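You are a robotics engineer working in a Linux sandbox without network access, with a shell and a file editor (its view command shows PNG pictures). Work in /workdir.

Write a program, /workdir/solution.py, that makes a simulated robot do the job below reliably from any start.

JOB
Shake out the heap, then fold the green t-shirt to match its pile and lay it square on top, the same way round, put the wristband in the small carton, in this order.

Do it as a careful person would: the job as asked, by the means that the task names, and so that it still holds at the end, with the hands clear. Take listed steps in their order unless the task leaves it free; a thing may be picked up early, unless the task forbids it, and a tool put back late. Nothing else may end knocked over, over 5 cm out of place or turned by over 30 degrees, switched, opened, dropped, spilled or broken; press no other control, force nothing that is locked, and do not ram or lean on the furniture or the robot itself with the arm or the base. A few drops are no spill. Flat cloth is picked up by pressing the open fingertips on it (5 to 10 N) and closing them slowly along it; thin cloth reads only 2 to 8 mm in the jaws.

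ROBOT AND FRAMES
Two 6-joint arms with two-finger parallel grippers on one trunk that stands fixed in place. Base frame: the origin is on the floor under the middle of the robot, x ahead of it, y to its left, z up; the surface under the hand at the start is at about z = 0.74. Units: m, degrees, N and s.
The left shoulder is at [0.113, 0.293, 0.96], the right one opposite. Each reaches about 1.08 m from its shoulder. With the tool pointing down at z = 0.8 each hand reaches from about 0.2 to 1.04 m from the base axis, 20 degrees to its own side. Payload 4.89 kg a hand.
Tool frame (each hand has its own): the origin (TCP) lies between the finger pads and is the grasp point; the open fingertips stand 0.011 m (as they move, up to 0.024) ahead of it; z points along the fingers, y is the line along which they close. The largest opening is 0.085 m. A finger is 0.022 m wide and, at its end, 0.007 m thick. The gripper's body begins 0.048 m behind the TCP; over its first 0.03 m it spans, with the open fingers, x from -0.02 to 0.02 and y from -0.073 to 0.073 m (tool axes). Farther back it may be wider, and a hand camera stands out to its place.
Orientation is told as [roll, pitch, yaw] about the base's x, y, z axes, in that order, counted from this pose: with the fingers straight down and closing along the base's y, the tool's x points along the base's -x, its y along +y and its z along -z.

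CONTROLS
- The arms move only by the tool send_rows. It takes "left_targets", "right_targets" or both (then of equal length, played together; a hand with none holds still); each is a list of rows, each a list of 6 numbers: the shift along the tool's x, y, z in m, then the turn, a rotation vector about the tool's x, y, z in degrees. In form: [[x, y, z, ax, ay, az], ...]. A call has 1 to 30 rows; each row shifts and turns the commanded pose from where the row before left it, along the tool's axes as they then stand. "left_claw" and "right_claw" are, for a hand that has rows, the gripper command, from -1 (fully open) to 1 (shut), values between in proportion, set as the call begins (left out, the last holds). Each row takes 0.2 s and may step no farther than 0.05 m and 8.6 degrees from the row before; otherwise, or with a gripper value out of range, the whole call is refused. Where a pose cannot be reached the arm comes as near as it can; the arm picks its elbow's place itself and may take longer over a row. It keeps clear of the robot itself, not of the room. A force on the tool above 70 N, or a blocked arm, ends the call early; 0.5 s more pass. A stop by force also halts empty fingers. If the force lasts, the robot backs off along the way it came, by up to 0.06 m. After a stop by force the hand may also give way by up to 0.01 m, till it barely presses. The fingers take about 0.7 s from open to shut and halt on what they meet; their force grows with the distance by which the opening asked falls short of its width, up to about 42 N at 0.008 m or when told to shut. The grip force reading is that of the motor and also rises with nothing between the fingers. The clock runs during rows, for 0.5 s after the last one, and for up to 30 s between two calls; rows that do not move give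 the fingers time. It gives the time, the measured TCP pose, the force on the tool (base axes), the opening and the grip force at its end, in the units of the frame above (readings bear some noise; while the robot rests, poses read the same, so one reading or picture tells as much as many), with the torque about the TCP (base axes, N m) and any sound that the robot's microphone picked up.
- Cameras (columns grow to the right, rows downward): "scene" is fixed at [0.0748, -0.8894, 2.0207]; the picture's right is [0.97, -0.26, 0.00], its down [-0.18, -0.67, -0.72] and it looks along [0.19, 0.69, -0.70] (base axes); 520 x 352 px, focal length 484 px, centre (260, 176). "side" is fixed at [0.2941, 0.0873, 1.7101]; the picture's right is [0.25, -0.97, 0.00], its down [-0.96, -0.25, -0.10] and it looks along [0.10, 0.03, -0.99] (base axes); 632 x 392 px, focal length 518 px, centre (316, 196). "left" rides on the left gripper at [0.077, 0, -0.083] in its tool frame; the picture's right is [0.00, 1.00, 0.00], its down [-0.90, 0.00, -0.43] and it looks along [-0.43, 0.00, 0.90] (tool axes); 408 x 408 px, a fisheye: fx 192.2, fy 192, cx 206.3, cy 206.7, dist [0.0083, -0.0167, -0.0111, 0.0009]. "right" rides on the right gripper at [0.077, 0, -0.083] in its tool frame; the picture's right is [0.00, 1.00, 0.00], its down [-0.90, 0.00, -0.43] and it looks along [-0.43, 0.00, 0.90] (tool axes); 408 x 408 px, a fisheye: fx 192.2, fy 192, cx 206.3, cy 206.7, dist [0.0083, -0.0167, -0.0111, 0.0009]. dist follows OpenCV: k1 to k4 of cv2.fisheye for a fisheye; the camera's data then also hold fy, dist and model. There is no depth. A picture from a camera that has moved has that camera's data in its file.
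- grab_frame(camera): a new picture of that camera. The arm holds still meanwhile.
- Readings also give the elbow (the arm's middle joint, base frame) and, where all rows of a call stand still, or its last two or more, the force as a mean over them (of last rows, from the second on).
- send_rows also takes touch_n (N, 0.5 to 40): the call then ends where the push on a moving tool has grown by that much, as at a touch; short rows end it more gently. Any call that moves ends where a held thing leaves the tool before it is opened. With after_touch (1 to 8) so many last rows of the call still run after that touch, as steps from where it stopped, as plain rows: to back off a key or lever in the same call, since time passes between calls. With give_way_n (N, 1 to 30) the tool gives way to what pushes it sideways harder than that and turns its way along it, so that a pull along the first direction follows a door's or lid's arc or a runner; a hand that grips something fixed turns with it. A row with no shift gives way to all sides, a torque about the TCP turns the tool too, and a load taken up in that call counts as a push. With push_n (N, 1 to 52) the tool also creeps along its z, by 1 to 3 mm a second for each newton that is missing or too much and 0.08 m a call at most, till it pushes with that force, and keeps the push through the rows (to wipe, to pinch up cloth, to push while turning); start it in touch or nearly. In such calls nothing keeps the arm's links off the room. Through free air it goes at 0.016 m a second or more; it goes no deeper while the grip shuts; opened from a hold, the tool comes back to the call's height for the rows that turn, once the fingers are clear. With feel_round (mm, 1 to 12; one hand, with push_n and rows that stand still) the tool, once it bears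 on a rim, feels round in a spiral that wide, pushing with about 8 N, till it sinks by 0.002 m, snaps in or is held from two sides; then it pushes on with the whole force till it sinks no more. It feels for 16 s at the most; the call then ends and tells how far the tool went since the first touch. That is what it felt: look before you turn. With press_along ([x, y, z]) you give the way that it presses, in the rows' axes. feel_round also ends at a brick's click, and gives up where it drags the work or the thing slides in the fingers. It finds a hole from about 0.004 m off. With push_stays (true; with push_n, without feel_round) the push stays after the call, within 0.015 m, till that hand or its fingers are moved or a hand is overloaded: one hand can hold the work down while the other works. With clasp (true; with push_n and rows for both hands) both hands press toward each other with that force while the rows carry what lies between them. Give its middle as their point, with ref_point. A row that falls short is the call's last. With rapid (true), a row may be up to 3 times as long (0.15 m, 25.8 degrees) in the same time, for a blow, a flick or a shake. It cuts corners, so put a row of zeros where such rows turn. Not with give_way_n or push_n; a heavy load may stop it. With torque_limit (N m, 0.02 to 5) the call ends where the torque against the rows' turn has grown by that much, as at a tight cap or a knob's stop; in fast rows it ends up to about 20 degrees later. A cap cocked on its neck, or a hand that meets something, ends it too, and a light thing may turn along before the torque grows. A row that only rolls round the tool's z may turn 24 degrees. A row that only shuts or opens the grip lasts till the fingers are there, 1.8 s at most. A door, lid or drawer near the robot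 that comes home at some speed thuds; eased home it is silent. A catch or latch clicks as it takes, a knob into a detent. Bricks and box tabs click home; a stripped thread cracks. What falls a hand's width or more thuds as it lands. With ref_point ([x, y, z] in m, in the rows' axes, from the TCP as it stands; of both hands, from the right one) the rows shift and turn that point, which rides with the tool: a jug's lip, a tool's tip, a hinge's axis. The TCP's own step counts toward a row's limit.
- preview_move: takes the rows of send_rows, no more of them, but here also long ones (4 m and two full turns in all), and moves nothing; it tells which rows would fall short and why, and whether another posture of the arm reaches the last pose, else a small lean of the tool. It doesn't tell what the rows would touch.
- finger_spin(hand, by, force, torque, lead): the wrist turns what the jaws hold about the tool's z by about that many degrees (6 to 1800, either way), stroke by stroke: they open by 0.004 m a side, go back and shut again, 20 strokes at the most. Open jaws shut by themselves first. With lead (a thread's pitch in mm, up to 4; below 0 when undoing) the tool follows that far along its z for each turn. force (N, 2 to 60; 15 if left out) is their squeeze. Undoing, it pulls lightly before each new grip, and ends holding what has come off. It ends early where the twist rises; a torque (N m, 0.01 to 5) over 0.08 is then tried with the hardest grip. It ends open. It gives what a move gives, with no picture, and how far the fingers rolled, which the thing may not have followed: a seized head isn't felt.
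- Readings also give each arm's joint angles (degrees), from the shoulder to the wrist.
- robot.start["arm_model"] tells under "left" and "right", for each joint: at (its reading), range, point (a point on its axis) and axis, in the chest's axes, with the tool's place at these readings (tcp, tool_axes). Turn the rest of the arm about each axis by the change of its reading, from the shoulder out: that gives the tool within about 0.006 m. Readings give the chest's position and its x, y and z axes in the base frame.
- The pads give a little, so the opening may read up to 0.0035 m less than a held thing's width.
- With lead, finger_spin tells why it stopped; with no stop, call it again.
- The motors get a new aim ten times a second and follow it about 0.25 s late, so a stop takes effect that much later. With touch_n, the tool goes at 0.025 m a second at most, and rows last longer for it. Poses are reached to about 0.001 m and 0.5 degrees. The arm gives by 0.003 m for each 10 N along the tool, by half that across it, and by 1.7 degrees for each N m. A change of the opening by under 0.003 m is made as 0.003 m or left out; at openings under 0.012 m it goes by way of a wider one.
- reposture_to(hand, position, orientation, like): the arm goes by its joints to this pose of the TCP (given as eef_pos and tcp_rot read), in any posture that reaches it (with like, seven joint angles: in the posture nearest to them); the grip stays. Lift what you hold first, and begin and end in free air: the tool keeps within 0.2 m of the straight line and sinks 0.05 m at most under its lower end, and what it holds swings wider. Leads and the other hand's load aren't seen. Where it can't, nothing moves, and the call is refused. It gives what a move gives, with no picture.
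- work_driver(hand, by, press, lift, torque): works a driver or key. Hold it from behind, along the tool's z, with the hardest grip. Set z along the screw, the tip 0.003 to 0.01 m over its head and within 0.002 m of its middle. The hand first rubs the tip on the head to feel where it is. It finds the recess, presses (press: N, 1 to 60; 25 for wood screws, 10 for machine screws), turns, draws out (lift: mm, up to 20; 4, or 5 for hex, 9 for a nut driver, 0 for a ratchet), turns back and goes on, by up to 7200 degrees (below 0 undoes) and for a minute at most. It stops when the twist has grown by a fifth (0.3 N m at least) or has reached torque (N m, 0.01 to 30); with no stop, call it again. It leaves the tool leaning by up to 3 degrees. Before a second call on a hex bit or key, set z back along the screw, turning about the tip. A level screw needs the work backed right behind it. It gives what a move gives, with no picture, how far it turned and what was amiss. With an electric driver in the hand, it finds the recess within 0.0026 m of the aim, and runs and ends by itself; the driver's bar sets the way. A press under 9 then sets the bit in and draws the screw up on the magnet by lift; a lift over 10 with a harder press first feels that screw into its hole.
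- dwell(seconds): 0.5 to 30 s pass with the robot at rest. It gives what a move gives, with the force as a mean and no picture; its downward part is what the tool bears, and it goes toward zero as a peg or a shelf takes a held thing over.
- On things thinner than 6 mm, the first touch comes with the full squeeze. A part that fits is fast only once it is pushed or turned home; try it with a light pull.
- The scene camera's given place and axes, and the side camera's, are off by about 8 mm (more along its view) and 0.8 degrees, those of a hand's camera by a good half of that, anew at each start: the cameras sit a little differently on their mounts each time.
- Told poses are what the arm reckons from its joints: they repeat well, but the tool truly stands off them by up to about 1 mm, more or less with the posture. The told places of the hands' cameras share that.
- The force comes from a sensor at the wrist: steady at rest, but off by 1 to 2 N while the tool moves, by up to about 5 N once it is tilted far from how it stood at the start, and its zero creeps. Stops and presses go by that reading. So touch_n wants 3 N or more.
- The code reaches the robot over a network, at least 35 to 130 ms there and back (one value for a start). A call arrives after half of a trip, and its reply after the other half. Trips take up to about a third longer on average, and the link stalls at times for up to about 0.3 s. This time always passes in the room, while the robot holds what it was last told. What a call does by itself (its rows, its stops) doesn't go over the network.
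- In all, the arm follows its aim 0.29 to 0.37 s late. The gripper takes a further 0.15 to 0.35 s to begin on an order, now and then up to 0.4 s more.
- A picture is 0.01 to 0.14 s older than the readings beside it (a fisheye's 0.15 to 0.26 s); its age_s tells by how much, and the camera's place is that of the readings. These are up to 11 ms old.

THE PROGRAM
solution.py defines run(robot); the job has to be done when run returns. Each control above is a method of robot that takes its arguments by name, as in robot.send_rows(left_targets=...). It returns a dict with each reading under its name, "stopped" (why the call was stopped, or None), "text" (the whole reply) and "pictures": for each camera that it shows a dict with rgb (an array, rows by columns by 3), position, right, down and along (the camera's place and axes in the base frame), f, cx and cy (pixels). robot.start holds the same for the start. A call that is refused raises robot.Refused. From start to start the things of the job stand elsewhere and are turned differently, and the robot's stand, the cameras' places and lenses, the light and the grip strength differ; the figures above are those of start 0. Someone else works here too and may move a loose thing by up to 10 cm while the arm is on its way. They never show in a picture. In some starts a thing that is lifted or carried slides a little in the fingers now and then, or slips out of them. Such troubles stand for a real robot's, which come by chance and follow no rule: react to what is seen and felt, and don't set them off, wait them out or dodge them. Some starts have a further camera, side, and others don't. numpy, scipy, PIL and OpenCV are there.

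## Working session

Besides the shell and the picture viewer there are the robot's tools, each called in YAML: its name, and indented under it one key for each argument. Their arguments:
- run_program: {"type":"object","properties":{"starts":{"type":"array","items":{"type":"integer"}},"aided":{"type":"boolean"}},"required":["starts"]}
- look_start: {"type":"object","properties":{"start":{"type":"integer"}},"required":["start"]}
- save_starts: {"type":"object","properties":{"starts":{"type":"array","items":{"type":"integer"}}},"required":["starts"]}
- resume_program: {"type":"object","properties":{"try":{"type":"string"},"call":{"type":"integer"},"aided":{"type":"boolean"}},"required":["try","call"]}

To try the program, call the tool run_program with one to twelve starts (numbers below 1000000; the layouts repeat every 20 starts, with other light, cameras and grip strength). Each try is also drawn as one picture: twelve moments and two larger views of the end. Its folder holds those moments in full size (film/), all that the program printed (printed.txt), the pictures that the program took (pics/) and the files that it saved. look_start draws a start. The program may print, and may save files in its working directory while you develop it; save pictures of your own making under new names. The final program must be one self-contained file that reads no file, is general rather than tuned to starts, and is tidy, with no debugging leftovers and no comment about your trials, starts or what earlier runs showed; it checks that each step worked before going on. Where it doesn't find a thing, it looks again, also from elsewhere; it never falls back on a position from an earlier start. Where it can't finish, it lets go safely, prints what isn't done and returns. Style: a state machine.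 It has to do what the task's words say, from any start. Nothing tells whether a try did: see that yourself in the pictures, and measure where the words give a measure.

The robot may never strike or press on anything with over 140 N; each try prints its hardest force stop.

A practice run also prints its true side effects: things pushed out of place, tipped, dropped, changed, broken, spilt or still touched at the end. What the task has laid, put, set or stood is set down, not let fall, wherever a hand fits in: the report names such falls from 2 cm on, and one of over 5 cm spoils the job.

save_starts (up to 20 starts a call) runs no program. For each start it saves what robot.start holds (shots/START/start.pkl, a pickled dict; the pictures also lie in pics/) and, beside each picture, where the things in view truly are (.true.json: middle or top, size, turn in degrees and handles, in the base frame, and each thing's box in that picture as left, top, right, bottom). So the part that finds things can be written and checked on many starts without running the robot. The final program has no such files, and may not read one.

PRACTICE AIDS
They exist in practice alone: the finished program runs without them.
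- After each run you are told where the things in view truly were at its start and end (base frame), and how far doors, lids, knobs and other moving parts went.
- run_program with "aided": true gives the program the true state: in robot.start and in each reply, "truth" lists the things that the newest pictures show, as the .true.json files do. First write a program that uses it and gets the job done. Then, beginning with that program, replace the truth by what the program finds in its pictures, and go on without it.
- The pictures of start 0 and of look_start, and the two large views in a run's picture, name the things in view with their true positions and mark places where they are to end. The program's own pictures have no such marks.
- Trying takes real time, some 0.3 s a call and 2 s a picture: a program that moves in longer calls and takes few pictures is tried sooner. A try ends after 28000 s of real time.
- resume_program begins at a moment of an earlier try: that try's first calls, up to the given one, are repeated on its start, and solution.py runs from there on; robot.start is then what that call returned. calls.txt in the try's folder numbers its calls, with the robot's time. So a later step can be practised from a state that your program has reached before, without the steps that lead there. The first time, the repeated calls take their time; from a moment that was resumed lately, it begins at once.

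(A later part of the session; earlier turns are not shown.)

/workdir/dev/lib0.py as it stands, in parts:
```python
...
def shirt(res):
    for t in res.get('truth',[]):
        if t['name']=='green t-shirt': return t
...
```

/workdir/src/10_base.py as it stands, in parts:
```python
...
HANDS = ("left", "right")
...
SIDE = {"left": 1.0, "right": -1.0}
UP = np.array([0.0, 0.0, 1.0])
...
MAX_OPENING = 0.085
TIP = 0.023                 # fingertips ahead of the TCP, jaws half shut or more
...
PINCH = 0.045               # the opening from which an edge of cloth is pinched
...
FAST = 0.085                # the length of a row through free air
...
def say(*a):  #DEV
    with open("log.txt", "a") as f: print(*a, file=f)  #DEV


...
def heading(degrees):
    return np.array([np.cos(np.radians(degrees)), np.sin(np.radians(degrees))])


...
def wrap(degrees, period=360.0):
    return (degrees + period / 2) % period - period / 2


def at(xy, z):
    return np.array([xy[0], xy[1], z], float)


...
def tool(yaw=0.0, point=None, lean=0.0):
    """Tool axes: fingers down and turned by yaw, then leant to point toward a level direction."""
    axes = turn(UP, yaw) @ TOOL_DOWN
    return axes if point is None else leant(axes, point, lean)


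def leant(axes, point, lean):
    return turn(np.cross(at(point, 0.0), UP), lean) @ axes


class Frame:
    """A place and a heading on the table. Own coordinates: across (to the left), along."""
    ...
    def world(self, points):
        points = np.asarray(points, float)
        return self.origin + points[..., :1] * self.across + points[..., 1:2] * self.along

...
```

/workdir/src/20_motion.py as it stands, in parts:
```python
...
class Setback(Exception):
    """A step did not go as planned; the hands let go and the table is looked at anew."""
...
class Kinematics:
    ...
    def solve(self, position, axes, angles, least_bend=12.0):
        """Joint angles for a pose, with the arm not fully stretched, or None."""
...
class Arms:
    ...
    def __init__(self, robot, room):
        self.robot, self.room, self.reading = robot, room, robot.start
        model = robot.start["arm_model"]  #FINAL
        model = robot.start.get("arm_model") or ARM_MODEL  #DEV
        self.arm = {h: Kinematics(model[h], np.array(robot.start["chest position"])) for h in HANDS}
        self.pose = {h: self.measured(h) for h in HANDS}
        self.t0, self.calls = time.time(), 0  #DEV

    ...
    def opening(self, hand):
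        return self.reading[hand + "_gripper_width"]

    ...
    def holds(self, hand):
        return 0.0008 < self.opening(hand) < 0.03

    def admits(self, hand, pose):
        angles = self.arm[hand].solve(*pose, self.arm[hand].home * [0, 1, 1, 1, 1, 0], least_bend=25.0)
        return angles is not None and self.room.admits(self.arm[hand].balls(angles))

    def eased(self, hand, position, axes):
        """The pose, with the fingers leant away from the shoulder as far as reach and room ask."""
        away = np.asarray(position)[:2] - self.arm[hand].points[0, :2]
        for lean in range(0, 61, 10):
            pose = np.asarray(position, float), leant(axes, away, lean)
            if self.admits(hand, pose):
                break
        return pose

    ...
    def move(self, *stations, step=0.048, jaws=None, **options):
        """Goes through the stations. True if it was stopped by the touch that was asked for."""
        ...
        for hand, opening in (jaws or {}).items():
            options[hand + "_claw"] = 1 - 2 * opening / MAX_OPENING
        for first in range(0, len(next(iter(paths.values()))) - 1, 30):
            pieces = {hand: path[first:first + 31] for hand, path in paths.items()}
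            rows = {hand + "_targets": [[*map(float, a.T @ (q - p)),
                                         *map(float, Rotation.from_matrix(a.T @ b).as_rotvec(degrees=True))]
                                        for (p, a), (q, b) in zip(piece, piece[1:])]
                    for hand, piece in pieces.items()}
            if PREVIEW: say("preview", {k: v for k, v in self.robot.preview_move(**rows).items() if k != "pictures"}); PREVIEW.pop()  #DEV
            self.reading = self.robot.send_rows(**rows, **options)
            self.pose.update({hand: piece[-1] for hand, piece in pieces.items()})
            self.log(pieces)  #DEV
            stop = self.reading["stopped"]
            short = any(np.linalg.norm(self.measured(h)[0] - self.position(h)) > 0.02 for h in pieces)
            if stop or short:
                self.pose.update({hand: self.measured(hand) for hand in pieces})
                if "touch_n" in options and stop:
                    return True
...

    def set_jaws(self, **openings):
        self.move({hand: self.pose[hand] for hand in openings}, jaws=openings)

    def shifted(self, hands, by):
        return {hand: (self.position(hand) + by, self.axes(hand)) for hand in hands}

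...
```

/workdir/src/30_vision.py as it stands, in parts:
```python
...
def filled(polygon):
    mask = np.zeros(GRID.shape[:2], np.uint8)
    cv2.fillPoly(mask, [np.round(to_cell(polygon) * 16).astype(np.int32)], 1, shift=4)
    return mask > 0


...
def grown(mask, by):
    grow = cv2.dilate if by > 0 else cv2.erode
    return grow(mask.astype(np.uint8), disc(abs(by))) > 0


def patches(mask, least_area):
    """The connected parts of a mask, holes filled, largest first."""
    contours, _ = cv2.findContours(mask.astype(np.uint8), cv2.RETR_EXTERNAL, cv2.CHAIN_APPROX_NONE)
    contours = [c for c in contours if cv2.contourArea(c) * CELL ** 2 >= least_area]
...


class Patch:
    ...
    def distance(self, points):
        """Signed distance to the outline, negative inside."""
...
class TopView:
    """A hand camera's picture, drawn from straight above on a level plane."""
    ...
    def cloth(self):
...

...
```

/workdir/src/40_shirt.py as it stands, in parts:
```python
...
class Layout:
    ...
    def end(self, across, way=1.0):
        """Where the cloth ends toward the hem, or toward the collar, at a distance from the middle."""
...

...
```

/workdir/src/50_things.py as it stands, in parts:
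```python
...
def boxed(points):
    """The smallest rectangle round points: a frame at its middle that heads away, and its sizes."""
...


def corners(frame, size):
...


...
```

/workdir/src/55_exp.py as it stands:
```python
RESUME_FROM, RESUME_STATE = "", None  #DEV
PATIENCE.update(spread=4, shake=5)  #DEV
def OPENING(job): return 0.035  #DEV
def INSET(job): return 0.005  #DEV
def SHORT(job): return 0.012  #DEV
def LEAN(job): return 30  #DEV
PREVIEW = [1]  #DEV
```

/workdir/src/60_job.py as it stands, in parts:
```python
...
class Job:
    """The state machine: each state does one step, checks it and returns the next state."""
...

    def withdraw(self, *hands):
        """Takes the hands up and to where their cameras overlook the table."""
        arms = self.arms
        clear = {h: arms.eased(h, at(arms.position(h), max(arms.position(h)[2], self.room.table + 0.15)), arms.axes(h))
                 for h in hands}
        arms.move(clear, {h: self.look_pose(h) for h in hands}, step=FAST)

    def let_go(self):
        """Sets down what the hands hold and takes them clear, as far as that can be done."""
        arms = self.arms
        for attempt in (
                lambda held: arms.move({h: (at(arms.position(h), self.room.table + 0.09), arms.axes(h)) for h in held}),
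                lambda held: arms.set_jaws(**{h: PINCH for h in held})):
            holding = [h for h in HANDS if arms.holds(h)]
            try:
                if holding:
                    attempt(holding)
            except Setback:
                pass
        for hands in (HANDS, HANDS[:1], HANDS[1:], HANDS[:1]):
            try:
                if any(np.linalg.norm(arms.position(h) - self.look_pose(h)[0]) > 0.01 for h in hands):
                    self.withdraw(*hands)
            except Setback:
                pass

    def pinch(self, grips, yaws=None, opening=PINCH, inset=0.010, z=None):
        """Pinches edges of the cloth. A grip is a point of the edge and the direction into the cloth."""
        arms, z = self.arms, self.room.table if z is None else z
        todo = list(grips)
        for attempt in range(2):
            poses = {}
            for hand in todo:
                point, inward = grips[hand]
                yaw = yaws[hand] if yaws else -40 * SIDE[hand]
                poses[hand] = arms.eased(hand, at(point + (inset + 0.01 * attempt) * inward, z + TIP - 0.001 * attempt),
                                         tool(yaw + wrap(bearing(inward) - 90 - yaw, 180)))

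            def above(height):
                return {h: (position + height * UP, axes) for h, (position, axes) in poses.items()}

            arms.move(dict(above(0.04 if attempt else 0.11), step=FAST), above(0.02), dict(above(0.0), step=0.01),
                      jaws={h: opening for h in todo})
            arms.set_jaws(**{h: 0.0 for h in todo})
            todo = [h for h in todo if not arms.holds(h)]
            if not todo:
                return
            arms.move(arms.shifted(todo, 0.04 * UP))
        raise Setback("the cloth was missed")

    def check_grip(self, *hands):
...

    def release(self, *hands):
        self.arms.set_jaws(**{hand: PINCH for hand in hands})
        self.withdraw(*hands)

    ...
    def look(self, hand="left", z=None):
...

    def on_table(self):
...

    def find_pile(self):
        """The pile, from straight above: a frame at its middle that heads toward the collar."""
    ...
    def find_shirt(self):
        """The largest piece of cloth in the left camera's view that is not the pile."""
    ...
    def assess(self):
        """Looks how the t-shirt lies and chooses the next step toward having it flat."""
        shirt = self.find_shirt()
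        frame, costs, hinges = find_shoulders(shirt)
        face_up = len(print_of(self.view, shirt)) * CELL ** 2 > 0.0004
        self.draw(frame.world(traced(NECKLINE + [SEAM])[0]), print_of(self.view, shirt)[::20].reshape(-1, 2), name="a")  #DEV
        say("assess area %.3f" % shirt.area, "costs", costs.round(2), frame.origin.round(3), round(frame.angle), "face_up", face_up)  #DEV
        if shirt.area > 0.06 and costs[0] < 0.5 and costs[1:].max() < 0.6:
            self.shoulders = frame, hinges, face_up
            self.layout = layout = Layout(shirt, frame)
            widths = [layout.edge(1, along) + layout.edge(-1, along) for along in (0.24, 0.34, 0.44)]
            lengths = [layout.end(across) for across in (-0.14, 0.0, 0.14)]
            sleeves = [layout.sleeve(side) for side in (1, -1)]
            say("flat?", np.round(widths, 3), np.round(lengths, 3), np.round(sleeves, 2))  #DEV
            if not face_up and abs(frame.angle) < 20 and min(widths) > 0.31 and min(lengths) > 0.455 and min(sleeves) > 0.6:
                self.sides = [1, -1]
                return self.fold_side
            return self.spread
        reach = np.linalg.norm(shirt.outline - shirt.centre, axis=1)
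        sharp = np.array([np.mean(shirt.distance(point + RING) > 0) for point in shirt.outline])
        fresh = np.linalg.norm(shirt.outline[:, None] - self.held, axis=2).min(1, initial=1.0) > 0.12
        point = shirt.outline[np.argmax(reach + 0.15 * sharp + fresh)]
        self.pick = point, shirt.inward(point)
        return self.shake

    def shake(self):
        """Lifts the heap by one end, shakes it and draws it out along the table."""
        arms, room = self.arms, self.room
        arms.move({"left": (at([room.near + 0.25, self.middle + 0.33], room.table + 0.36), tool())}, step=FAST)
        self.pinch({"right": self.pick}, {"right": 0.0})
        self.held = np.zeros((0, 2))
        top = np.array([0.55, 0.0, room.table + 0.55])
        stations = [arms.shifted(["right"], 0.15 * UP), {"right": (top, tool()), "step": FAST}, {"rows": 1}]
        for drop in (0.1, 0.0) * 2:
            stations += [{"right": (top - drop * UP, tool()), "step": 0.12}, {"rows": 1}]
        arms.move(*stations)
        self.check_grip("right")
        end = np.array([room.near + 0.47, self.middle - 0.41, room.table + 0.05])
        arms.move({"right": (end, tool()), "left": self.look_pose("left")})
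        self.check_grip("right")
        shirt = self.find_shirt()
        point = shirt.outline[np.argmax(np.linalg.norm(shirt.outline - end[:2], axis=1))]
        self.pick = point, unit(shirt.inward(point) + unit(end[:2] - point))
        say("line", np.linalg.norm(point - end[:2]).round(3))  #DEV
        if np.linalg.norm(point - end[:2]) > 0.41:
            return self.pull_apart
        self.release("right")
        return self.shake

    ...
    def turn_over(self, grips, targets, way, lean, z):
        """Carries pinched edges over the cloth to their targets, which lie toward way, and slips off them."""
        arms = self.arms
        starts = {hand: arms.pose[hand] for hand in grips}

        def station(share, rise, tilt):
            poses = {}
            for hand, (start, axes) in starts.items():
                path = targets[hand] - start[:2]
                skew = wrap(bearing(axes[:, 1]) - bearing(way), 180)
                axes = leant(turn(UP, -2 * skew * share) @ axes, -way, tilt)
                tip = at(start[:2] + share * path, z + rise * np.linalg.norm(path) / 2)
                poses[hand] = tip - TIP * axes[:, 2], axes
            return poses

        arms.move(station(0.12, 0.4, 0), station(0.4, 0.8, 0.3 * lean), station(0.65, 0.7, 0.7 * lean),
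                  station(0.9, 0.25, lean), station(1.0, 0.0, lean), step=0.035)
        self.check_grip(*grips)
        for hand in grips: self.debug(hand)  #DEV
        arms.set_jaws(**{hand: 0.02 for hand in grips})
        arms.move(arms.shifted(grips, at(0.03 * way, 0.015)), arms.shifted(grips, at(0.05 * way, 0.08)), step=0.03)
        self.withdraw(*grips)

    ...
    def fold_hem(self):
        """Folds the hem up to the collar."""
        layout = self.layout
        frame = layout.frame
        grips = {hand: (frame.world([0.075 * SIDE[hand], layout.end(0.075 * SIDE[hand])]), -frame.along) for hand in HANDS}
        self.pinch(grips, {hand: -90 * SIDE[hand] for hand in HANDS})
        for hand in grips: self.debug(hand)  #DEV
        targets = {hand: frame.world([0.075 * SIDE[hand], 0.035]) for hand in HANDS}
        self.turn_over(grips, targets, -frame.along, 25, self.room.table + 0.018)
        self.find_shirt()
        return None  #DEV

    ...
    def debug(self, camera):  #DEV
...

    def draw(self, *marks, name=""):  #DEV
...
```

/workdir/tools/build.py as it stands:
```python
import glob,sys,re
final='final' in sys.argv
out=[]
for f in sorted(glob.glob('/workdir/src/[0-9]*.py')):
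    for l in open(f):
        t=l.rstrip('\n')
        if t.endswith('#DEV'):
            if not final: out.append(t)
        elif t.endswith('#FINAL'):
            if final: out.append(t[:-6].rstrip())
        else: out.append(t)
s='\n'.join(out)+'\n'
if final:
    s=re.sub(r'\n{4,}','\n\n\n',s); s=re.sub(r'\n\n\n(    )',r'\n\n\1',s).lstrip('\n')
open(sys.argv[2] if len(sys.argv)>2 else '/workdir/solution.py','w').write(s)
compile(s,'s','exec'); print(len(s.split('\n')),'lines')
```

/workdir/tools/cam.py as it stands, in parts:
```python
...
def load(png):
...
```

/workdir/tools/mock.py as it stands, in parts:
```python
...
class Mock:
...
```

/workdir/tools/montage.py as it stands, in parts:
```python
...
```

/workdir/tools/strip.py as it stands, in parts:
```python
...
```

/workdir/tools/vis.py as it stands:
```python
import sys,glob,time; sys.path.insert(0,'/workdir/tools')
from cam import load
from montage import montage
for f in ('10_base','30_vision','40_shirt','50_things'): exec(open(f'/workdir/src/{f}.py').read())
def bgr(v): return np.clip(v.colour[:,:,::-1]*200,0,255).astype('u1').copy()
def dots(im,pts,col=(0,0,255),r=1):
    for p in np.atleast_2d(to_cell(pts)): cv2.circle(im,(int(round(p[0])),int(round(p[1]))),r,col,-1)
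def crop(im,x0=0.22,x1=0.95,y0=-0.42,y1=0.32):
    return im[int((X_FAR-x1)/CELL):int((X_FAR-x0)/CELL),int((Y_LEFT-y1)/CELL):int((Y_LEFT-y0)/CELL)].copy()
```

```bash
cd /workdir; cut -c1-900 runs/006_start10/log.txt | grep -v "truth"; python tools/strip.py 006 'v*.png' 1.0 3; ls runs/006_start10/pics/*.png; python tools/montage.py tmp/m2.png 4 1.0 $(ls runs/006_start10/pics/*.png | tail -16)
```

```text
resumed from /workdir/runs/005_start10/ck_069.pkl
== assess t 147.3 calls 0
assess area 0.165 costs [0.18 0.3  0.29] [ 0.259 -0.039] -1 face_up False
flat? [0.34  0.334 0.331] [0.465 0.463 0.474] [0.85 1.39]
== fold_side t 147.3 calls 1
    #2 t151.2 r7 l [0.43, 0.183, 0.767] [0, 0, -31] w36.1 F[-2, 0, 10] r [0.709, 0.132, 0.765] [0, 0, 1] w35.7 F[-2, -1, 10] 
    #3 t152.7 r14 l [0.43, 0.183, 0.768] [0, 0, -31] w3.0 F[-2, -2, 13] r [0.71, 0.132, 0.766] [0, 0, 1] w3.0 F[0, -2, 12] 
    #6 t157.1 r40 l [0.437, -0.052, 0.773] [26, -16, 30] w3.0 F[-1, -1, 2] r [0.712, 0.008, 0.769] [30, 0, 2] w2.7 F[0, 0, 1] 
    #9 t158.8 r50 l [0.437, -0.053, 0.773] [26, -16, 30] w20.1 F[-1, -1, 1] r [0.712, 0.008, 0.77] [30, 0, 2] w20.5 F[0, -1, 2] 
    #10 t161.4 r58 l [0.438, -0.102, 0.852] [26, -16, 30] w20.1 F[-2, -1, 1] r [0.714, -0.041, 0.849] [30, 0, 1] w20.1 F[0, -1, -1] 
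    #11 t163.9 r60 l [0.562, 0.004, 1.151] [0, 0, 0] w20.1 F[0, 0, 0] r [0.562, -0.456, 1.15] [0, 0, 0] w20.1 F[0, 0, 0] 
edges [[0.1, 0.099, 0.1, 0.102, 0.105, 0.108, 0.105, 0.1, 0.093], [0.172, 0.247, 0.249, 0.209, 0.163, 0.16, 0.159, 0.158, 0.155]]
== fold_side t 163.9 calls 12
    #13 t166.8 r65 l [0.418, -0.272, 0.765] [0, 0, 41] w35.3 F[-1, 0, 5] r [0.716, -0.178, 0.766] [0, 0, 1] w35.7 F[-2, 0, 10] 
    #14 t168.3 r74 l [0.418, -0.272, 0.766] [0, 0, 41] w3.0 F[-1, 1, 7] r [0.717, -0.178, 0.767] [0, 0, 1] w3.0 F[0, 1, 12] 
    #17 t172.1 r96 l [0.416, 0.0, 0.773] [-24, -19, -35] w3.0 F[0, 1, 1] r [0.714, -0.08, 0.77] [-30, 0, 1] w2.7 F[0, 0, 2] 
    #20 t173.8 r109 l [0.415, 0.0, 0.774] [-24, -19, -35] w20.1 F[0, 1, 3] r [0.714, -0.08, 0.77] [-30, 0, 1] w20.1 F[0, 1, 3] 
    #21 t175.5 r118 l [0.414, 0.05, 0.852] [-24, -19, -35] w20.1 F[0, 2, 0] r [0.712, -0.03, 0.85] [-30, 0, 1] w20.1 F[0, 1, 0] 
    #22 t178.0 r122 l [0.562, 0.003, 1.15] [0, 0, 0] w20.1 F[0, 0, 0] r [0.562, -0.456, 1.15] [0, 0, 0] w20.1 F[0, 0, 0] 
edges [[0.106, 0.105, 0.108, 0.109, 0.111, 0.112, 0.111, 0.106, 0.103], [0.08, 0.083, 0.086, 0.09, 0.093, 0.094, 0.093, 0.092, 0.091]]
== fold_hem t 178.0 calls 23
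    #24 t181.0 r129 l [0.732, 0.046, 0.767] [0, 0, -89] w45.6 F[-1, 1, 8] r [0.73, -0.104, 0.766] [1, 0, 91] w46.0 F[-2, -1, 12] 
    #25 t183.3 r143 l [0.732, 0.045, 0.769] [0, 0, -89] w3.4 F[-2, 0, 11] r [0.73, -0.104, 0.769] [0, 0, 91] w5.7 F[-4, 0, 16] 
    #28 t188.5 r177 l [0.282, 0.037, 0.78] [25, 0, -89] w3.4 F[1, 2, -1] r [0.286, -0.114, 0.778] [-25, 0, 91] w5.7 F[1, 0, 1] 
    #31 t190.2 r187 l [0.282, 0.037, 0.78] [25, 0, -89] w19.8 F[0, 2, -1] r [0.286, -0.115, 0.778] [-25, 0, 91] w19.8 F[1, 0, 0] 
    #32 t191.9 r193 l [0.232, 0.036, 0.86] [25, 0, -89] w19.8 F[0, 2, -1] r [0.236, -0.115, 0.858] [-25, 0, 91] w19.8 F[1, 0, -1] 
    #33 t194.4 r195 l [0.562, 0.004, 1.15] [0, 0, 0] w19.8 F[0, 0, 0] r [0.563, -0.456, 1.149] [0, 0, 0] w19.8 F[0, 0, 0] 
    #35 t196.6 r198 l [0.561, 0.004, 0.83] [0, 0, 0] w19.8 F[0, 0, 1] r [0.561, -0.456, 0.829] [0, 0, 0] w19.8 F[0, 0, 0] 
    #36 t198.2 r199 l [0.561, 0.004, 0.83] [0, 0, 0] w44.8 F[0, 0, 0] r [0.561, -0.456, 0.829] [0, 0, 0] w45.6 F[0, 0, 0] 
    #37 t199.9 r200 l [0.562, 0.004, 1.15] [0, 0, 0] w44.8 F[0, 0, -1] r [0.563, -0.456, 1.149] [0, 0, 0] w45.6 F[0, 0, 0] 
7
runs/006_start10/pics/091_left.png
runs/006_start10/pics/096_left.png
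runs/006_start10/pics/097_right.png
runs/006_start10/pics/099_left.png
runs/006_start10/pics/100_right.png
runs/006_start10/pics/105_left.png
runs/006_start10/pics/108_left.png
runs/006_start10/pics/109_right.png
runs/006_start10/pics/112_left.png
runs/006_start10/pics/113_right.png
runs/006_start10/pics/117_left.png
runs/006_start10/pics/121_left.png
runs/006_start10/pics/122_right.png
runs/006_start10/pics/124_left.png
runs/006_start10/pics/125_right.png
runs/006_start10/pics/130_left.png
```

View /workdir/tmp/m.png

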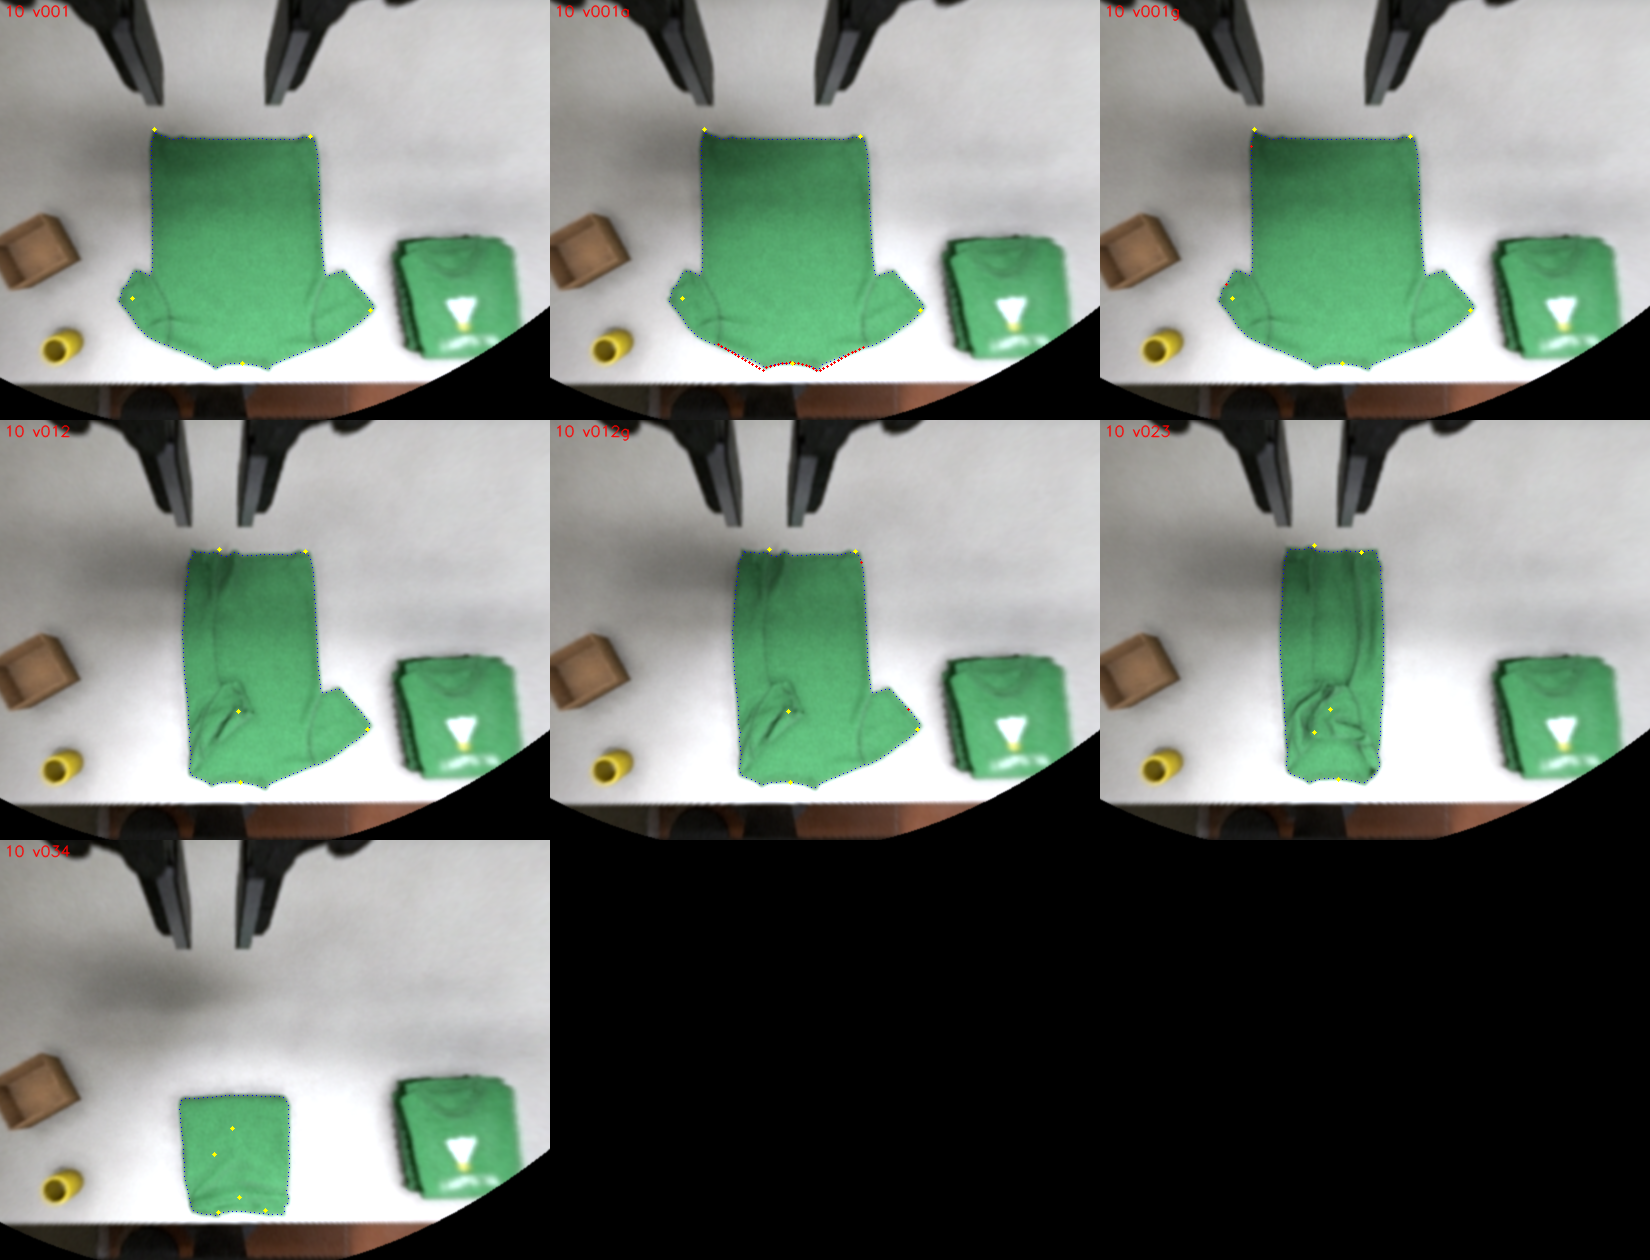

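View /workdir/tmp/m2.png

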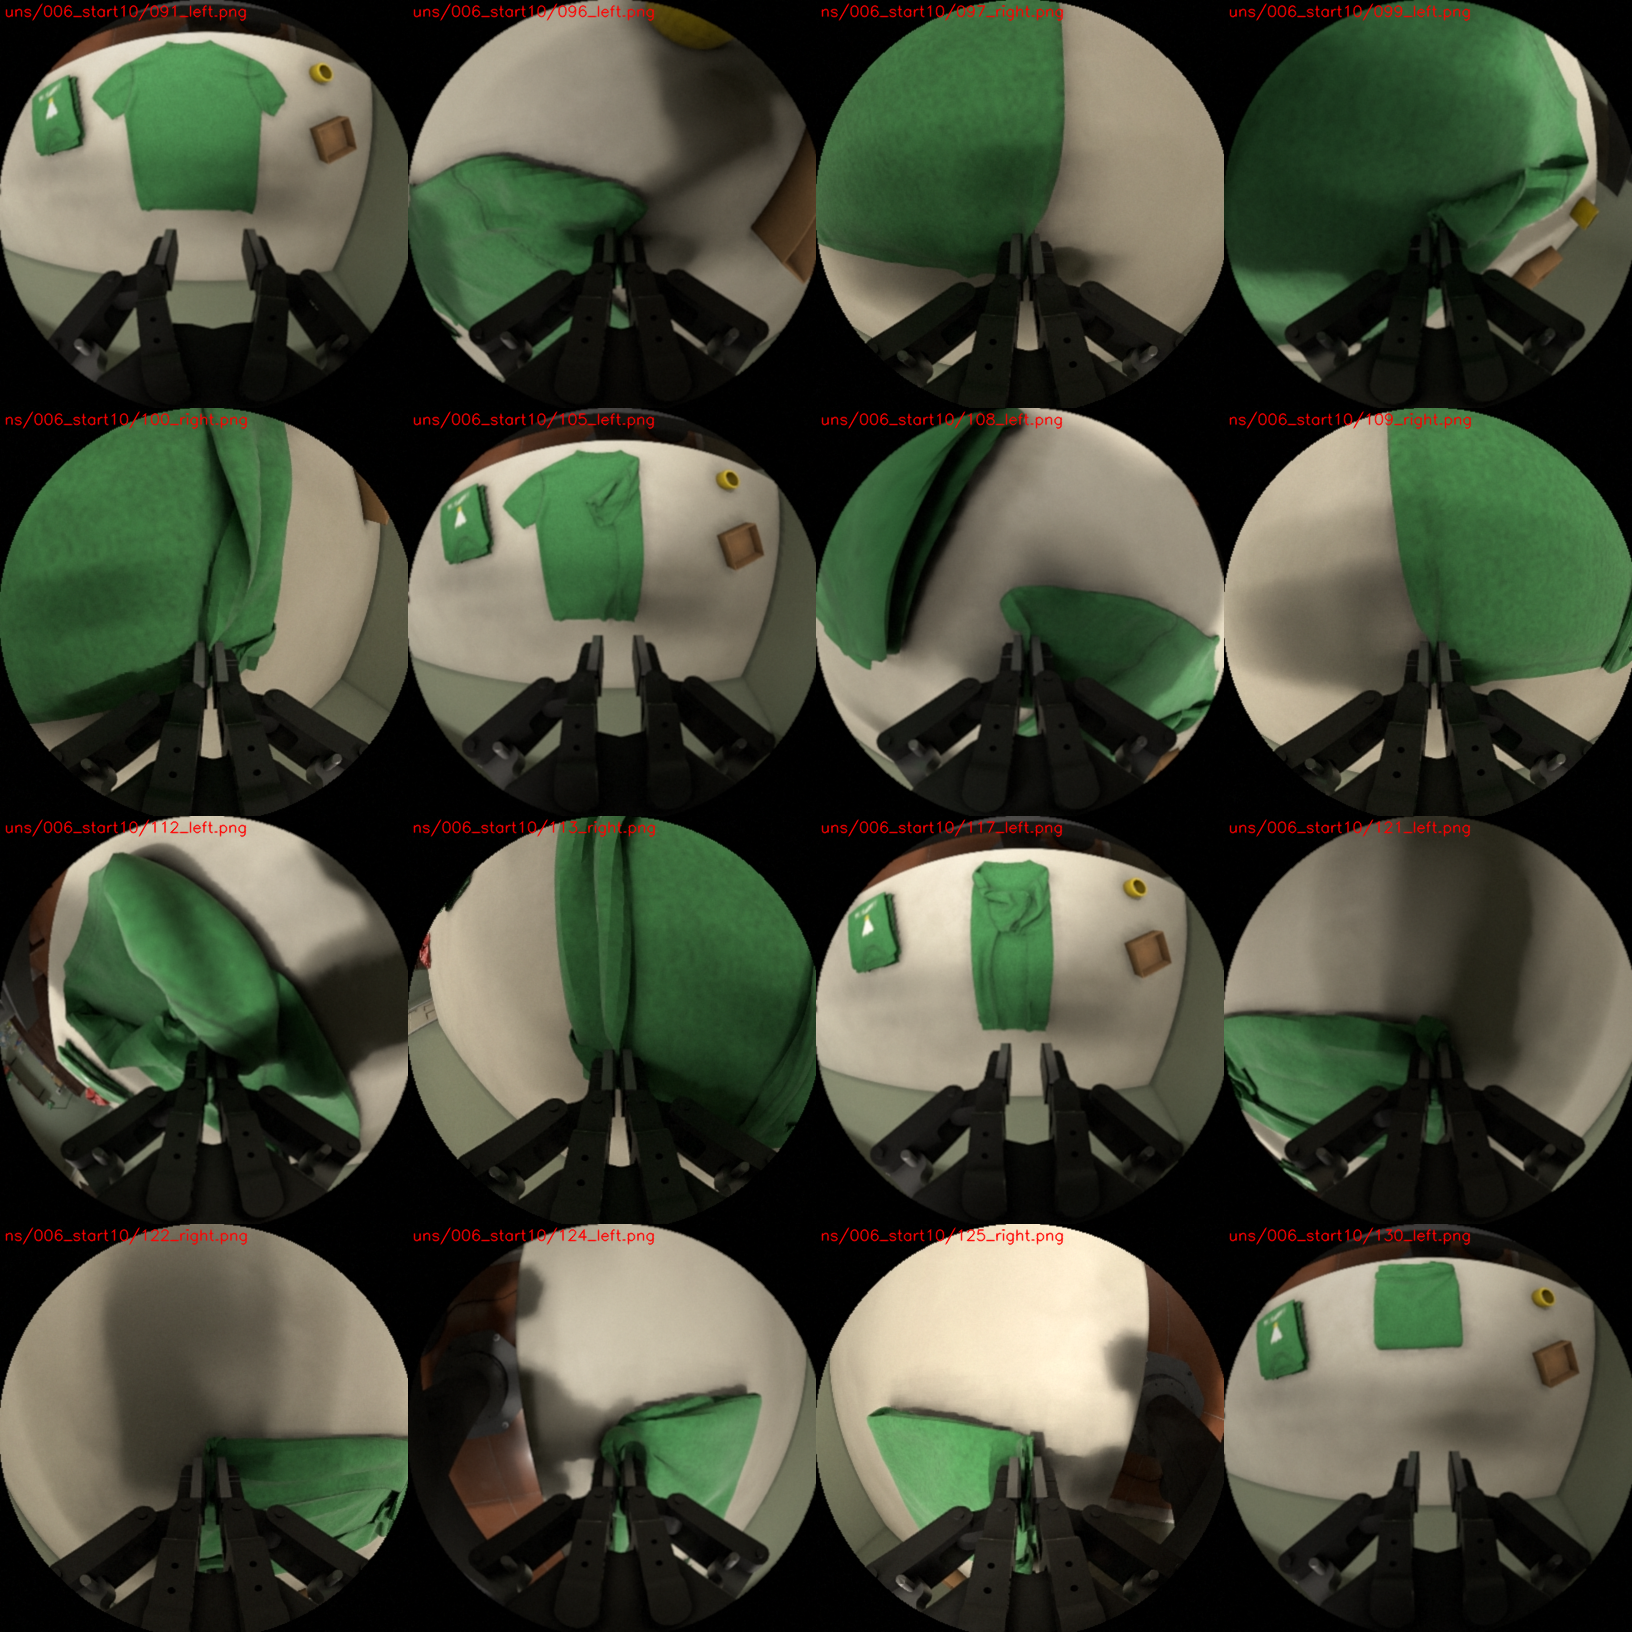

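```bash
cd /workdir && grep preview runs/006_start10/log.txt | cut -c1-1500; cat > tmp/t8.py <<'E'
import sys,os,glob,json; sys.path.insert(0,'/workdir/tools')
from mock import *
globals().update(G)
m=Mock(12,[]); A=m.A
piles={}
for s in range(20):
    for f in glob.glob(f'/workdir/shots/{s}/pics/*.true.json'):
        d=json.load(open(f)); L=d if isinstance(d,list) else d.get('things',d)
        for t in L:
            if t['name'].startswith('folded') and t['centre'][2]>0.76: piles[s]=t
print(sorted(piles))
for s,t in sorted(piles.items()):
    P=Frame(t['centre'],t['yaw']+90); out=[]
    for v,z in ((-0.13,1.06),(0.09,0.80),(0.13,0.81)):
        for lean in range(0,61,5):
            R=tool(P.angle-90,-P.across,lean); tip=at(P.world([0.08,v]),z)
            if A.arm['left'].solve(tip-TIP*R[:,2],R,A.arm['left'].home*[0,1,1,1,1,0],15) is not None: break
        out.append(lean)
    print(s,t['centre'],P.angle,out)
E
python tmp/t8.py
```

```text
preview {'stopped': None, 'text': 'every row is in reach', 'every row is in reach': '', 'truth': [{'name': 'green t-shirt', 'centre': [0.487, -0.038, 0.744], 'corners': [[0.334, 0.148, 0.75], [0.371, -0.296, 0.748], [0.734, -0.188, 0.75], [0.742, 0.132, 0.757]], 'top_z': 0.761, 'own_corners': [[0.742, 0.132, 0.757], [0.728, -0.181, 0.744], [0.38, -0.3, 0.741], [0.404, 0.176, 0.741]], 'lies_open': 0.92, 'neck': [0.273, -0.045, 0.742]}, {'name': 'wristband', 'centre': [0.32, 0.301, 0.765], 'size': [0.055, 0.052, 0.05], 'yaw': -91.0, 'tilt': 0, 'foot_top_z': [0.74, 0.79]}, {'name': 'band carton', 'top': [0.501, 0.356, 0.744], 'size': [0.114, 0.094], 'yaw': -61.0}, {'name': 'folded green t-shirt', 'centre': [0.411, -0.461, 0.771], 'size': [0.215, 0.244, 0.021], 'yaw': -83.0, 'tilt': 0, 'foot_top_z': [0.761, 0.781]}, {'name': 'folded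 green t-shirt', 'centre': [0.423, -0.452, 0.75], 'size': [0.215, 0.244, 0.021], 'yaw': -86.0, 'tilt': 0, 'foot_top_z': [0.738, 0.762]}]}
[]
```

```bash
cd /workdir && grep -h "^pile" runs/005*/log.txt | cut -c1-170; python - <<'E'
import sys; sys.path.insert(0,'/workdir/tools')
from vis import *
import pickle
P={}
for s in range(20):
    best=None
    for cam in ('right',):
        v=TopView(load(f'shots/{s}/pics/000_{cam}.png'),0.78)
        ps=[p for p in patches(v.cloth(),0.03)]
        if not ps: print(s,'none'); continue
        p=min(ps,key=lambda p:p.centre[1]); f,size=boxed(p.outline); P[s]=(f.origin,f.angle); print(s,f.origin.round(3),round(f.angle,1),size.round(3))
pickle.dump(P,open('tmp/piles.pkl','wb'))
E
sed -i 's/^for s,t in sorted(piles.items()):/for s,(o,a) in pickle.load(open("\/workdir\/tmp\/piles.pkl","rb")).items():/; s/P=Frame(t\[.centre.\],t\[.yaw.\]+90)/P=Frame(o,a)/; s/print(s,t\[.centre.\],P.angle,out)/print(s,out,end=" ")/' tmp/t8.py; python tmp/t8.py
```

```text
pile [ 0.44 -0.45] -8.7 [0.201 0.224] [([0.445, -0.455, 0.771], [0.215, 0.244, 0.021], -98.0), ([0.455, -0.459, 0.75], [0.215, 0.244, 0.021], -101.0)]
pile [ 0.424 -0.431] 14.0 [0.206 0.23 ] [([0.425, -0.429, 0.771], [0.215, 0.244, 0.021], -75.0), ([0.435, -0.417, 0.75], [0.215, 0.244, 0.021], -78.0)]
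pile [ 0.407 -0.464] 6.3 [0.207 0.233] [([0.411, -0.461, 0.771], [0.215, 0.244, 0.021], -83.0), ([0.423, -0.452, 0.75], [0.215, 0.244, 0.021], -86.0)]
pile [ 0.403 -0.456] -2.8 [0.211 0.232] [([0.405, -0.451, 0.771], [0.215, 0.244, 0.021], -91.0), ([0.413, -0.449, 0.75], [0.215, 0.244, 0.021], -94.0)]
pile [ 0.446 -0.34 ] -5.4 [0.2   0.223] [([0.447, -0.336, 0.771], [0.215, 0.244, 0.021], -94.0), ([0.456, -0.336, 0.75], [0.215, 0.244, 0.021], -96.0)]
pile [ 0.373 -0.431] -7.1 [0.204 0.228] [([0.365, -0.432, 0.771], [0.215, 0.244, 0.021], -95.0), ([0.374, -0.434, 0.75], [0.215, 0.244, 0.021], -98.0)]
pile [ 0.477 -0.446] 9.3 [0.205 0.228] [([0.475, -0.447, 0.771], [0.215, 0.244, 0.021], -81.0), ([0.486, -0.435, 0.75], [0.215, 0.244, 0.021], -83.0)]
pile [ 0.391 -0.431] 0.0 [0.202 0.23 ] [([0.392, -0.433, 0.771], [0.215, 0.244, 0.021], -90.0), ([0.401, -0.43, 0.75], [0.215, 0.244, 0.021], -93.0)]
pile [ 0.407 -0.441] 0.0 [0.198 0.226] [([0.402, -0.443, 0.771], [0.215, 0.244, 0.021], -90.0), ([0.411, -0.441, 0.75], [0.215, 0.244, 0.021], -93.0)]
pile [ 0.368 -0.451] 6.0 [0.201 0.226] [([0.363, -0.447, 0.771], [0.215, 0.244, 0.021], -83.0), ([0.375, -0.437, 0.75], [0.215, 0.244, 0.021], -86.0)]
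pile [ 0.413 -0.451] 4.7 [0.205 0.228] [([0.411, -0.452, 0.771], [0.215, 0.244, 0.021], -83.0), ([0.423, -0.443, 0.75], [0.215, 0.244, 0.021], -86.0)]
pile [ 0.437 -0.422] 23.4 [0.204 0.226] [([0.436, -0.425, 0.771], [0.215, 0.244, 0.021], -64.0), ([0.443, -0.417, 0.75], [0.215, 0.244, 0.021], -67.0)]
0 [ 0.446 -0.428] -6.7 [0.22  0.213]
1 [ 0.424 -0.421] 13.7 [0.224 0.23 ]
2 [ 0.48  -0.433] 8.0 [0.226 0.229]
3 [ 0.393 -0.418] -0.7 [0.221 0.23 ]
4 [ 0.418 -0.417] 0.8 [0.22  0.207]
5 none
6 [ 0.415 -0.44 ] 5.8 [0.222 0.231]
7 [ 0.449 -0.406] 27.2 [0.219 0.218]
8 [ 0.415 -0.453] -1.0 [0.228 0.215]
9 none
10 none
11 none
12 [ 0.421 -0.419] 0.0 [0.222 0.219]
13 [ 0.445 -0.316] -5.1 [0.219 0.222]
14 [ 0.43  -0.405] -9.3 [0.227 0.221]
15 none
16 [ 0.432 -0.41 ] 16.0 [0.218 0.224]
17 none
18 [ 0.421 -0.415] 2.8 [0.227 0.229]
19 [ 0.439 -0.464] -3.5 [0.238 0.225]
[]
0 [0, 5, 10] 1 [0, 0, 0] 2 [5, 0, 5] 3 [0, 0, 0] 4 [0, 0, 0] 6 [0, 0, 0] 7 [5, 0, 0] 8 [0, 0, 10] 12 [0, 0, 0] 13 [0, 0, 0] 14 [0, 0, 5] 16 [0, 0, 0] 18 [0, 0, 0] 19 [5, 10, 15] 
```

```bash
cd /workdir && python - <<'E'
p='/workdir/src/20_motion.py'; s=open(p).read()
s=s.replace('''    def eased(self, hand, position, axes):
        """The pose, with the fingers leant away from the shoulder as far as reach and room ask."""
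        away = np.asarray(position)[:2] - self.arm[hand].points[0, :2]
        for lean in range(0, 61, 10):
            pose = np.asarray(position, float), leant(axes, away, lean)
''','''    def eased(self, hand, position, axes, way=None):
        """The pose, leant about the fingertips and away from the shoulder as far as reach and room ask."""
        way = np.asarray(position)[:2] - self.arm[hand].points[0, :2] if way is None else way
        for lean in range(0, 61, 5):
            tilted = leant(axes, way, lean)
            pose = position + TIP * (axes - tilted)[:, 2], tilted
''')
s=s.replace("least_bend=25.0","least_bend=20.0")
s=s.replace("        return 0.0008 < self.opening(hand) < 0.03","        return hand in self.gripping and self.opening(hand) > 0.0008")
s=s.replace("        self.t0, self.calls","        self.gripping = set()\n        self.t0, self.calls")
s=s.replace('''    def set_jaws(self, **openings):
        self.move({hand: self.pose[hand] for hand in openings}, jaws=openings)
''','''    def set_jaws(self, hands, opening, gripping=False):
        self.gripping = self.gripping | set(hands) if gripping else self.gripping - set(hands)
        self.move({hand: self.pose[hand] for hand in hands}, jaws={hand: opening for hand in hands})
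''')
s=s.replace('''            if PREVIEW: say("preview", {k: v for k, v in self.robot.preview_move(**rows).items() if k != "pictures"}); PREVIEW.pop()  #DEV
''','')
open(p,'w').write(s)
p='/workdir/src/60_job.py'; s=open(p).read()
s=s.replace("arms.set_jaws(**{h: PINCH for h in held})","arms.set_jaws(held, PINCH)")
s=s.replace("arms.set_jaws(**{h: 0.0 for h in todo})","arms.set_jaws(todo, 0.0, gripping=True)")
s=s.replace("self.arms.set_jaws(**{hand: PINCH for hand in hands})","self.arms.set_jaws(hands, PINCH)")
s=s.replace("arms.set_jaws(**{hand: 0.02 for hand in grips})","arms.set_jaws(grips, 0.02)")
s=s.replace('''        targets = {hand: frame.world([0.075 * SIDE[hand], 0.035]) for hand in HANDS}''','''        targets = {hand: frame.world([0.075 * SIDE[hand], layout.end(0.075 * SIDE[hand], -1) + 0.038]) for hand in HANDS}''')
s=s.replace('''        self.find_shirt()
        return None  #DEV
''','''        return self.stack

    def stack(self):
        """Takes the folded t-shirt by its collar end and lays it on the pile, front up."""
        arms, room = self.arms, self.room
        self.find_pile()
        arms.move({"left": self.aside(), "right": (at([room.near + 0.25, self.middle], room.table + 0.36), tool())}, step=FAST)
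        found = patches(self.look("right", room.table + 0.008).cloth(), 0.02)
        self.shirt = min(found, key=lambda patch: abs(patch.centre[1] - self.middle))
        frame, size = boxed(self.shirt.outline)
        self.draw(corners(frame, size))  #DEV
        say("package", frame.origin.round(3), round(frame.angle, 1), size.round(3))  #DEV
        own = frame.own(self.shirt.outline)
        across = {hand: 0.075 * SIDE[hand] for hand in HANDS}
        edge = {hand: own[np.abs(own[:, 0] - across[hand]) < 0.008, 1].min() for hand in HANDS}
        self.pinch({hand: (frame.world([across[hand], edge[hand]]), frame.along) for hand in HANDS},
                   {hand: -90 * SIDE[hand] for hand in HANDS}, opening=PK_OPEN(self), inset=PK_INSET(self))
        for hand in HANDS: self.debug(hand)  #DEV

        def holding(place, along, z, lean=0.0):
            return {hand: arms.eased(hand, at(place.world([across[hand], along]), z + TIP),
                                     tool(place.angle - 90 * SIDE[hand], -place.along, lean), -place.across)
                    for hand in HANDS}

        pile, top, length = self.pile, self.pile_top, size[1]
        grip = length / 2 - 0.035
        arms.move(holding(frame, -length / 2 + 0.03, room.table + 0.06), holding(frame, length / 2 - 0.06, room.table + length - 0.02),
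                  holding(frame, length / 2 - 0.08, top + length))
        self.check_grip(*HANDS)
        for hand in HANDS + ("scene",): self.debug(hand)  #DEV
        arms.move(holding(pile, -length / 2 + 0.0, top + length), {"rows": 3})
        self.check_grip(*HANDS)
        for hand in HANDS + ("scene",): self.debug(hand)  #DEV
        arms.move(holding(pile, -length / 2 + 0.02, top + length - 0.05), holding(pile, grip - 0.04, top + 0.05),
                  holding(pile, grip, top + 0.008), step=0.03)
        self.check_grip(*HANDS)
        for hand in HANDS + ("scene",): self.debug(hand)  #DEV
        arms.set_jaws(HANDS, 0.028)
        arms.move(holding(pile, grip + 0.03, top + 0.022), holding(pile, grip + 0.04, top + 0.09), step=0.02)
        self.withdraw(*HANDS)
        self.find_pile(); self.draw(corners(pile, self.pile_size))  #DEV
        self.debug("scene")  #DEV
        return self.take_band

    def find_thing(self, mask_of, least_area, name):
        """A thing in the left camera's view, as the hull of its outline at half its height."""
        view = self.look("left", self.room.table + 0.025)
        found = patches(grown(grown(mask_of(view) & self.on_table(), -0.002), 0.002), least_area)
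        if not found:
            raise Setback(f"the {name} is not in view")
        hull = cv2.convexHull(found[0].outline.astype(np.float32))[:, 0]
        self.shirt = None; self.draw(hull, name=name)  #DEV
        say(name, patches(filled(hull), 0)[0].centre.round(3), boxed(hull)[1].round(3), round(boxed(hull)[0].angle), [t.get("centre") for t in self.arms.truth or [] if name in t["name"]])  #DEV
        return patches(filled(hull), 0)[0]

    def take_band(self):
        """Takes the wristband from above, with the fingers on the sides that are clear of the carton."""
        arms, room = self.arms, self.room
        arms.move({"left": (self.aside()[0] + [0.05, 0, 0], tool())}, step=FAST, jaws={"left": MAX_OPENING})
        carton = self.find_thing(carton_mask, 0.004, "carton")
        place = self.find_thing(band_mask, 0.0008, "wristband").centre
        for _ in range(4):
            yaw = max(range(-90, 91, 15), key=lambda yaw: min(0.04, *carton.distance(
                place + 0.05 * np.outer([1, -1], heading(yaw + 90)))) - 1e-4 * abs(yaw))
            arms.move({"left": (at(place, room.table + 0.13), tool(yaw))}, step=FAST)
            aimed, place = place, self.find_thing(band_mask, 0.0008, "wristband").centre
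            if np.linalg.norm(place - aimed) < 0.012:
                break
        arms.move({"left": (at(place, room.table + 0.09), tool(yaw))}, {"left": (at(place, room.table + 0.03), tool(yaw))}, step=0.03)
        arms.set_jaws(["left"], 0.044, gripping=True)
        arms.move(arms.shifted(["left"], 0.12 * UP))
        self.debug("left")  #DEV
        self.carton = carton
        return self.put_band

    def put_band(self):
        """Sets the wristband down in the middle of the carton."""
        arms, room = self.arms, self.room
        frame, size = boxed(self.carton.outline)
        for _ in range(4):
            arms.move({"left": (at(frame.origin + [0.07, 0.0], room.table + 0.2), tool())}, step=FAST)
            aimed, (frame, size) = frame.origin, boxed(self.find_thing(carton_mask, 0.004, "carton").outline)
            if np.linalg.norm(frame.origin - aimed) < 0.02:
                break
        axes = tool(frame.angle if size[0] > size[1] else wrap(frame.angle + 90, 180))
        arms.move({"left": (at(frame.origin, room.table + 0.11), axes)}, {"left": (at(frame.origin, room.table + 0.05), axes), "step": 0.02})
        arms.move({"left": (at(frame.origin, room.table + 0.034), axes)}, step=0.004, touch_n=4.0)
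        arms.set_jaws(["left"], 0.066)
        arms.move(arms.shifted(["left"], 0.14 * UP))
        self.debug("left")  #DEV
        self.undone = []
        return None
''')
s=s.replace('''        arms.move({"left": (at([room.near + 0.25, self.middle + 0.33], room.table + 0.36), tool())}, step=FAST)
''','''        arms.move({"left": self.aside()}, step=FAST)
''')
s=s.replace('''    def withdraw(self''','''    def aside(self):
        """Where the left hand waits while the right one works in the middle."""
        return np.array([self.room.near + 0.25, self.middle + 0.33, self.room.table + 0.36]), tool()

    def withdraw(self''')
open(p,'w').write(s)
E
sed -i '/PREVIEW/d' src/55_exp.py; cat >> src/55_exp.py <<'E'
def PK_OPEN(job): return 0.055  #DEV
def PK_INSET(job): return 0.012  #DEV
E
python tools/build.py; cat > tmp/t7.py <<'E'
import sys,os,glob; sys.path.insert(0,'/workdir/tools')
from mock import *
globals().update(G)
os.chdir('/workdir/tmp/mock')
for f in glob.glob('*'): os.remove(f)
P='/workdir/runs/006_start10/pics/130_left.png'; R='/workdir/runs/005_start10/pics/003_right.png'; L='/workdir/runs/005_start10/pics/000_left.png'
m=Mock(10,[R,P]+[P]*8+[R]+[L]*30); J=Job(m); k=pickle.load(open('/workdir/runs/005_start10/ck_069.pkl','rb'))
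vars(J.room).update(k[3]); vars(J).update({k: Frame(*v[1:]) if isinstance(v, tuple) and isinstance(v[0], str) else v for k, v in k[4].items()})
J.withdraw(*HANDS); st=J.stack
try:
  while st: st=st()
finally: print(open('log.txt').read())
E
python tmp/t7.py | cut -c1-200
```

```text
1069 lines
    #1 t2.0 r0 l [0.562, 0.004, 1.15] [0, 0, 0] w85.1 F[0, 0, 0] r [0.562, -0.456, 1.15] [0, 0, 0] w85.1 F[0, 0, 0]  
pile [ 0.407 -0.463] 5.1 [0.21  0.233] []
    #3 t3.6 r0 l [0.482, 0.284, 1.1] [0, 0, 0] w85.1 F[0, 0, 0] r [0.482, -0.046, 1.1] [0, 0, 0] w85.1 F[0, 0, 0]  
package [ 0.371 -0.029] 0.8 [0.216 0.237]
    #5 t6.4 r0 l [0.268, 0.044, 0.763] [0, 0, -89] w55.0 F[0, 0, 0] r [0.266, -0.106, 0.763] [0, 0, 91] w55.0 F[0, 0, 0]  
    #6 t7.2 r0 l [0.268, 0.044, 0.763] [0, 0, -89] w4.0 F[0, 0, 0] r [0.266, -0.106, 0.763] [0, 0, 91] w4.0 F[0, 0, 0]  
    #9 t9.6 r0 l [0.409, 0.046, 1.038] [0, 0, -89] w4.0 F[0, 0, 0] r [0.411, -0.104, 1.038] [0, 0, 91] w4.0 F[0, 0, 0]  
Traceback (most recent call last):
  File "/workdir/tmp/t7.py", line 11, in <module>
    while st: st=st()
                 ~~^^
  File "<string>", line 971, in stack
  File "<string>", line 249, in move
Setback: the arms would meet
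```

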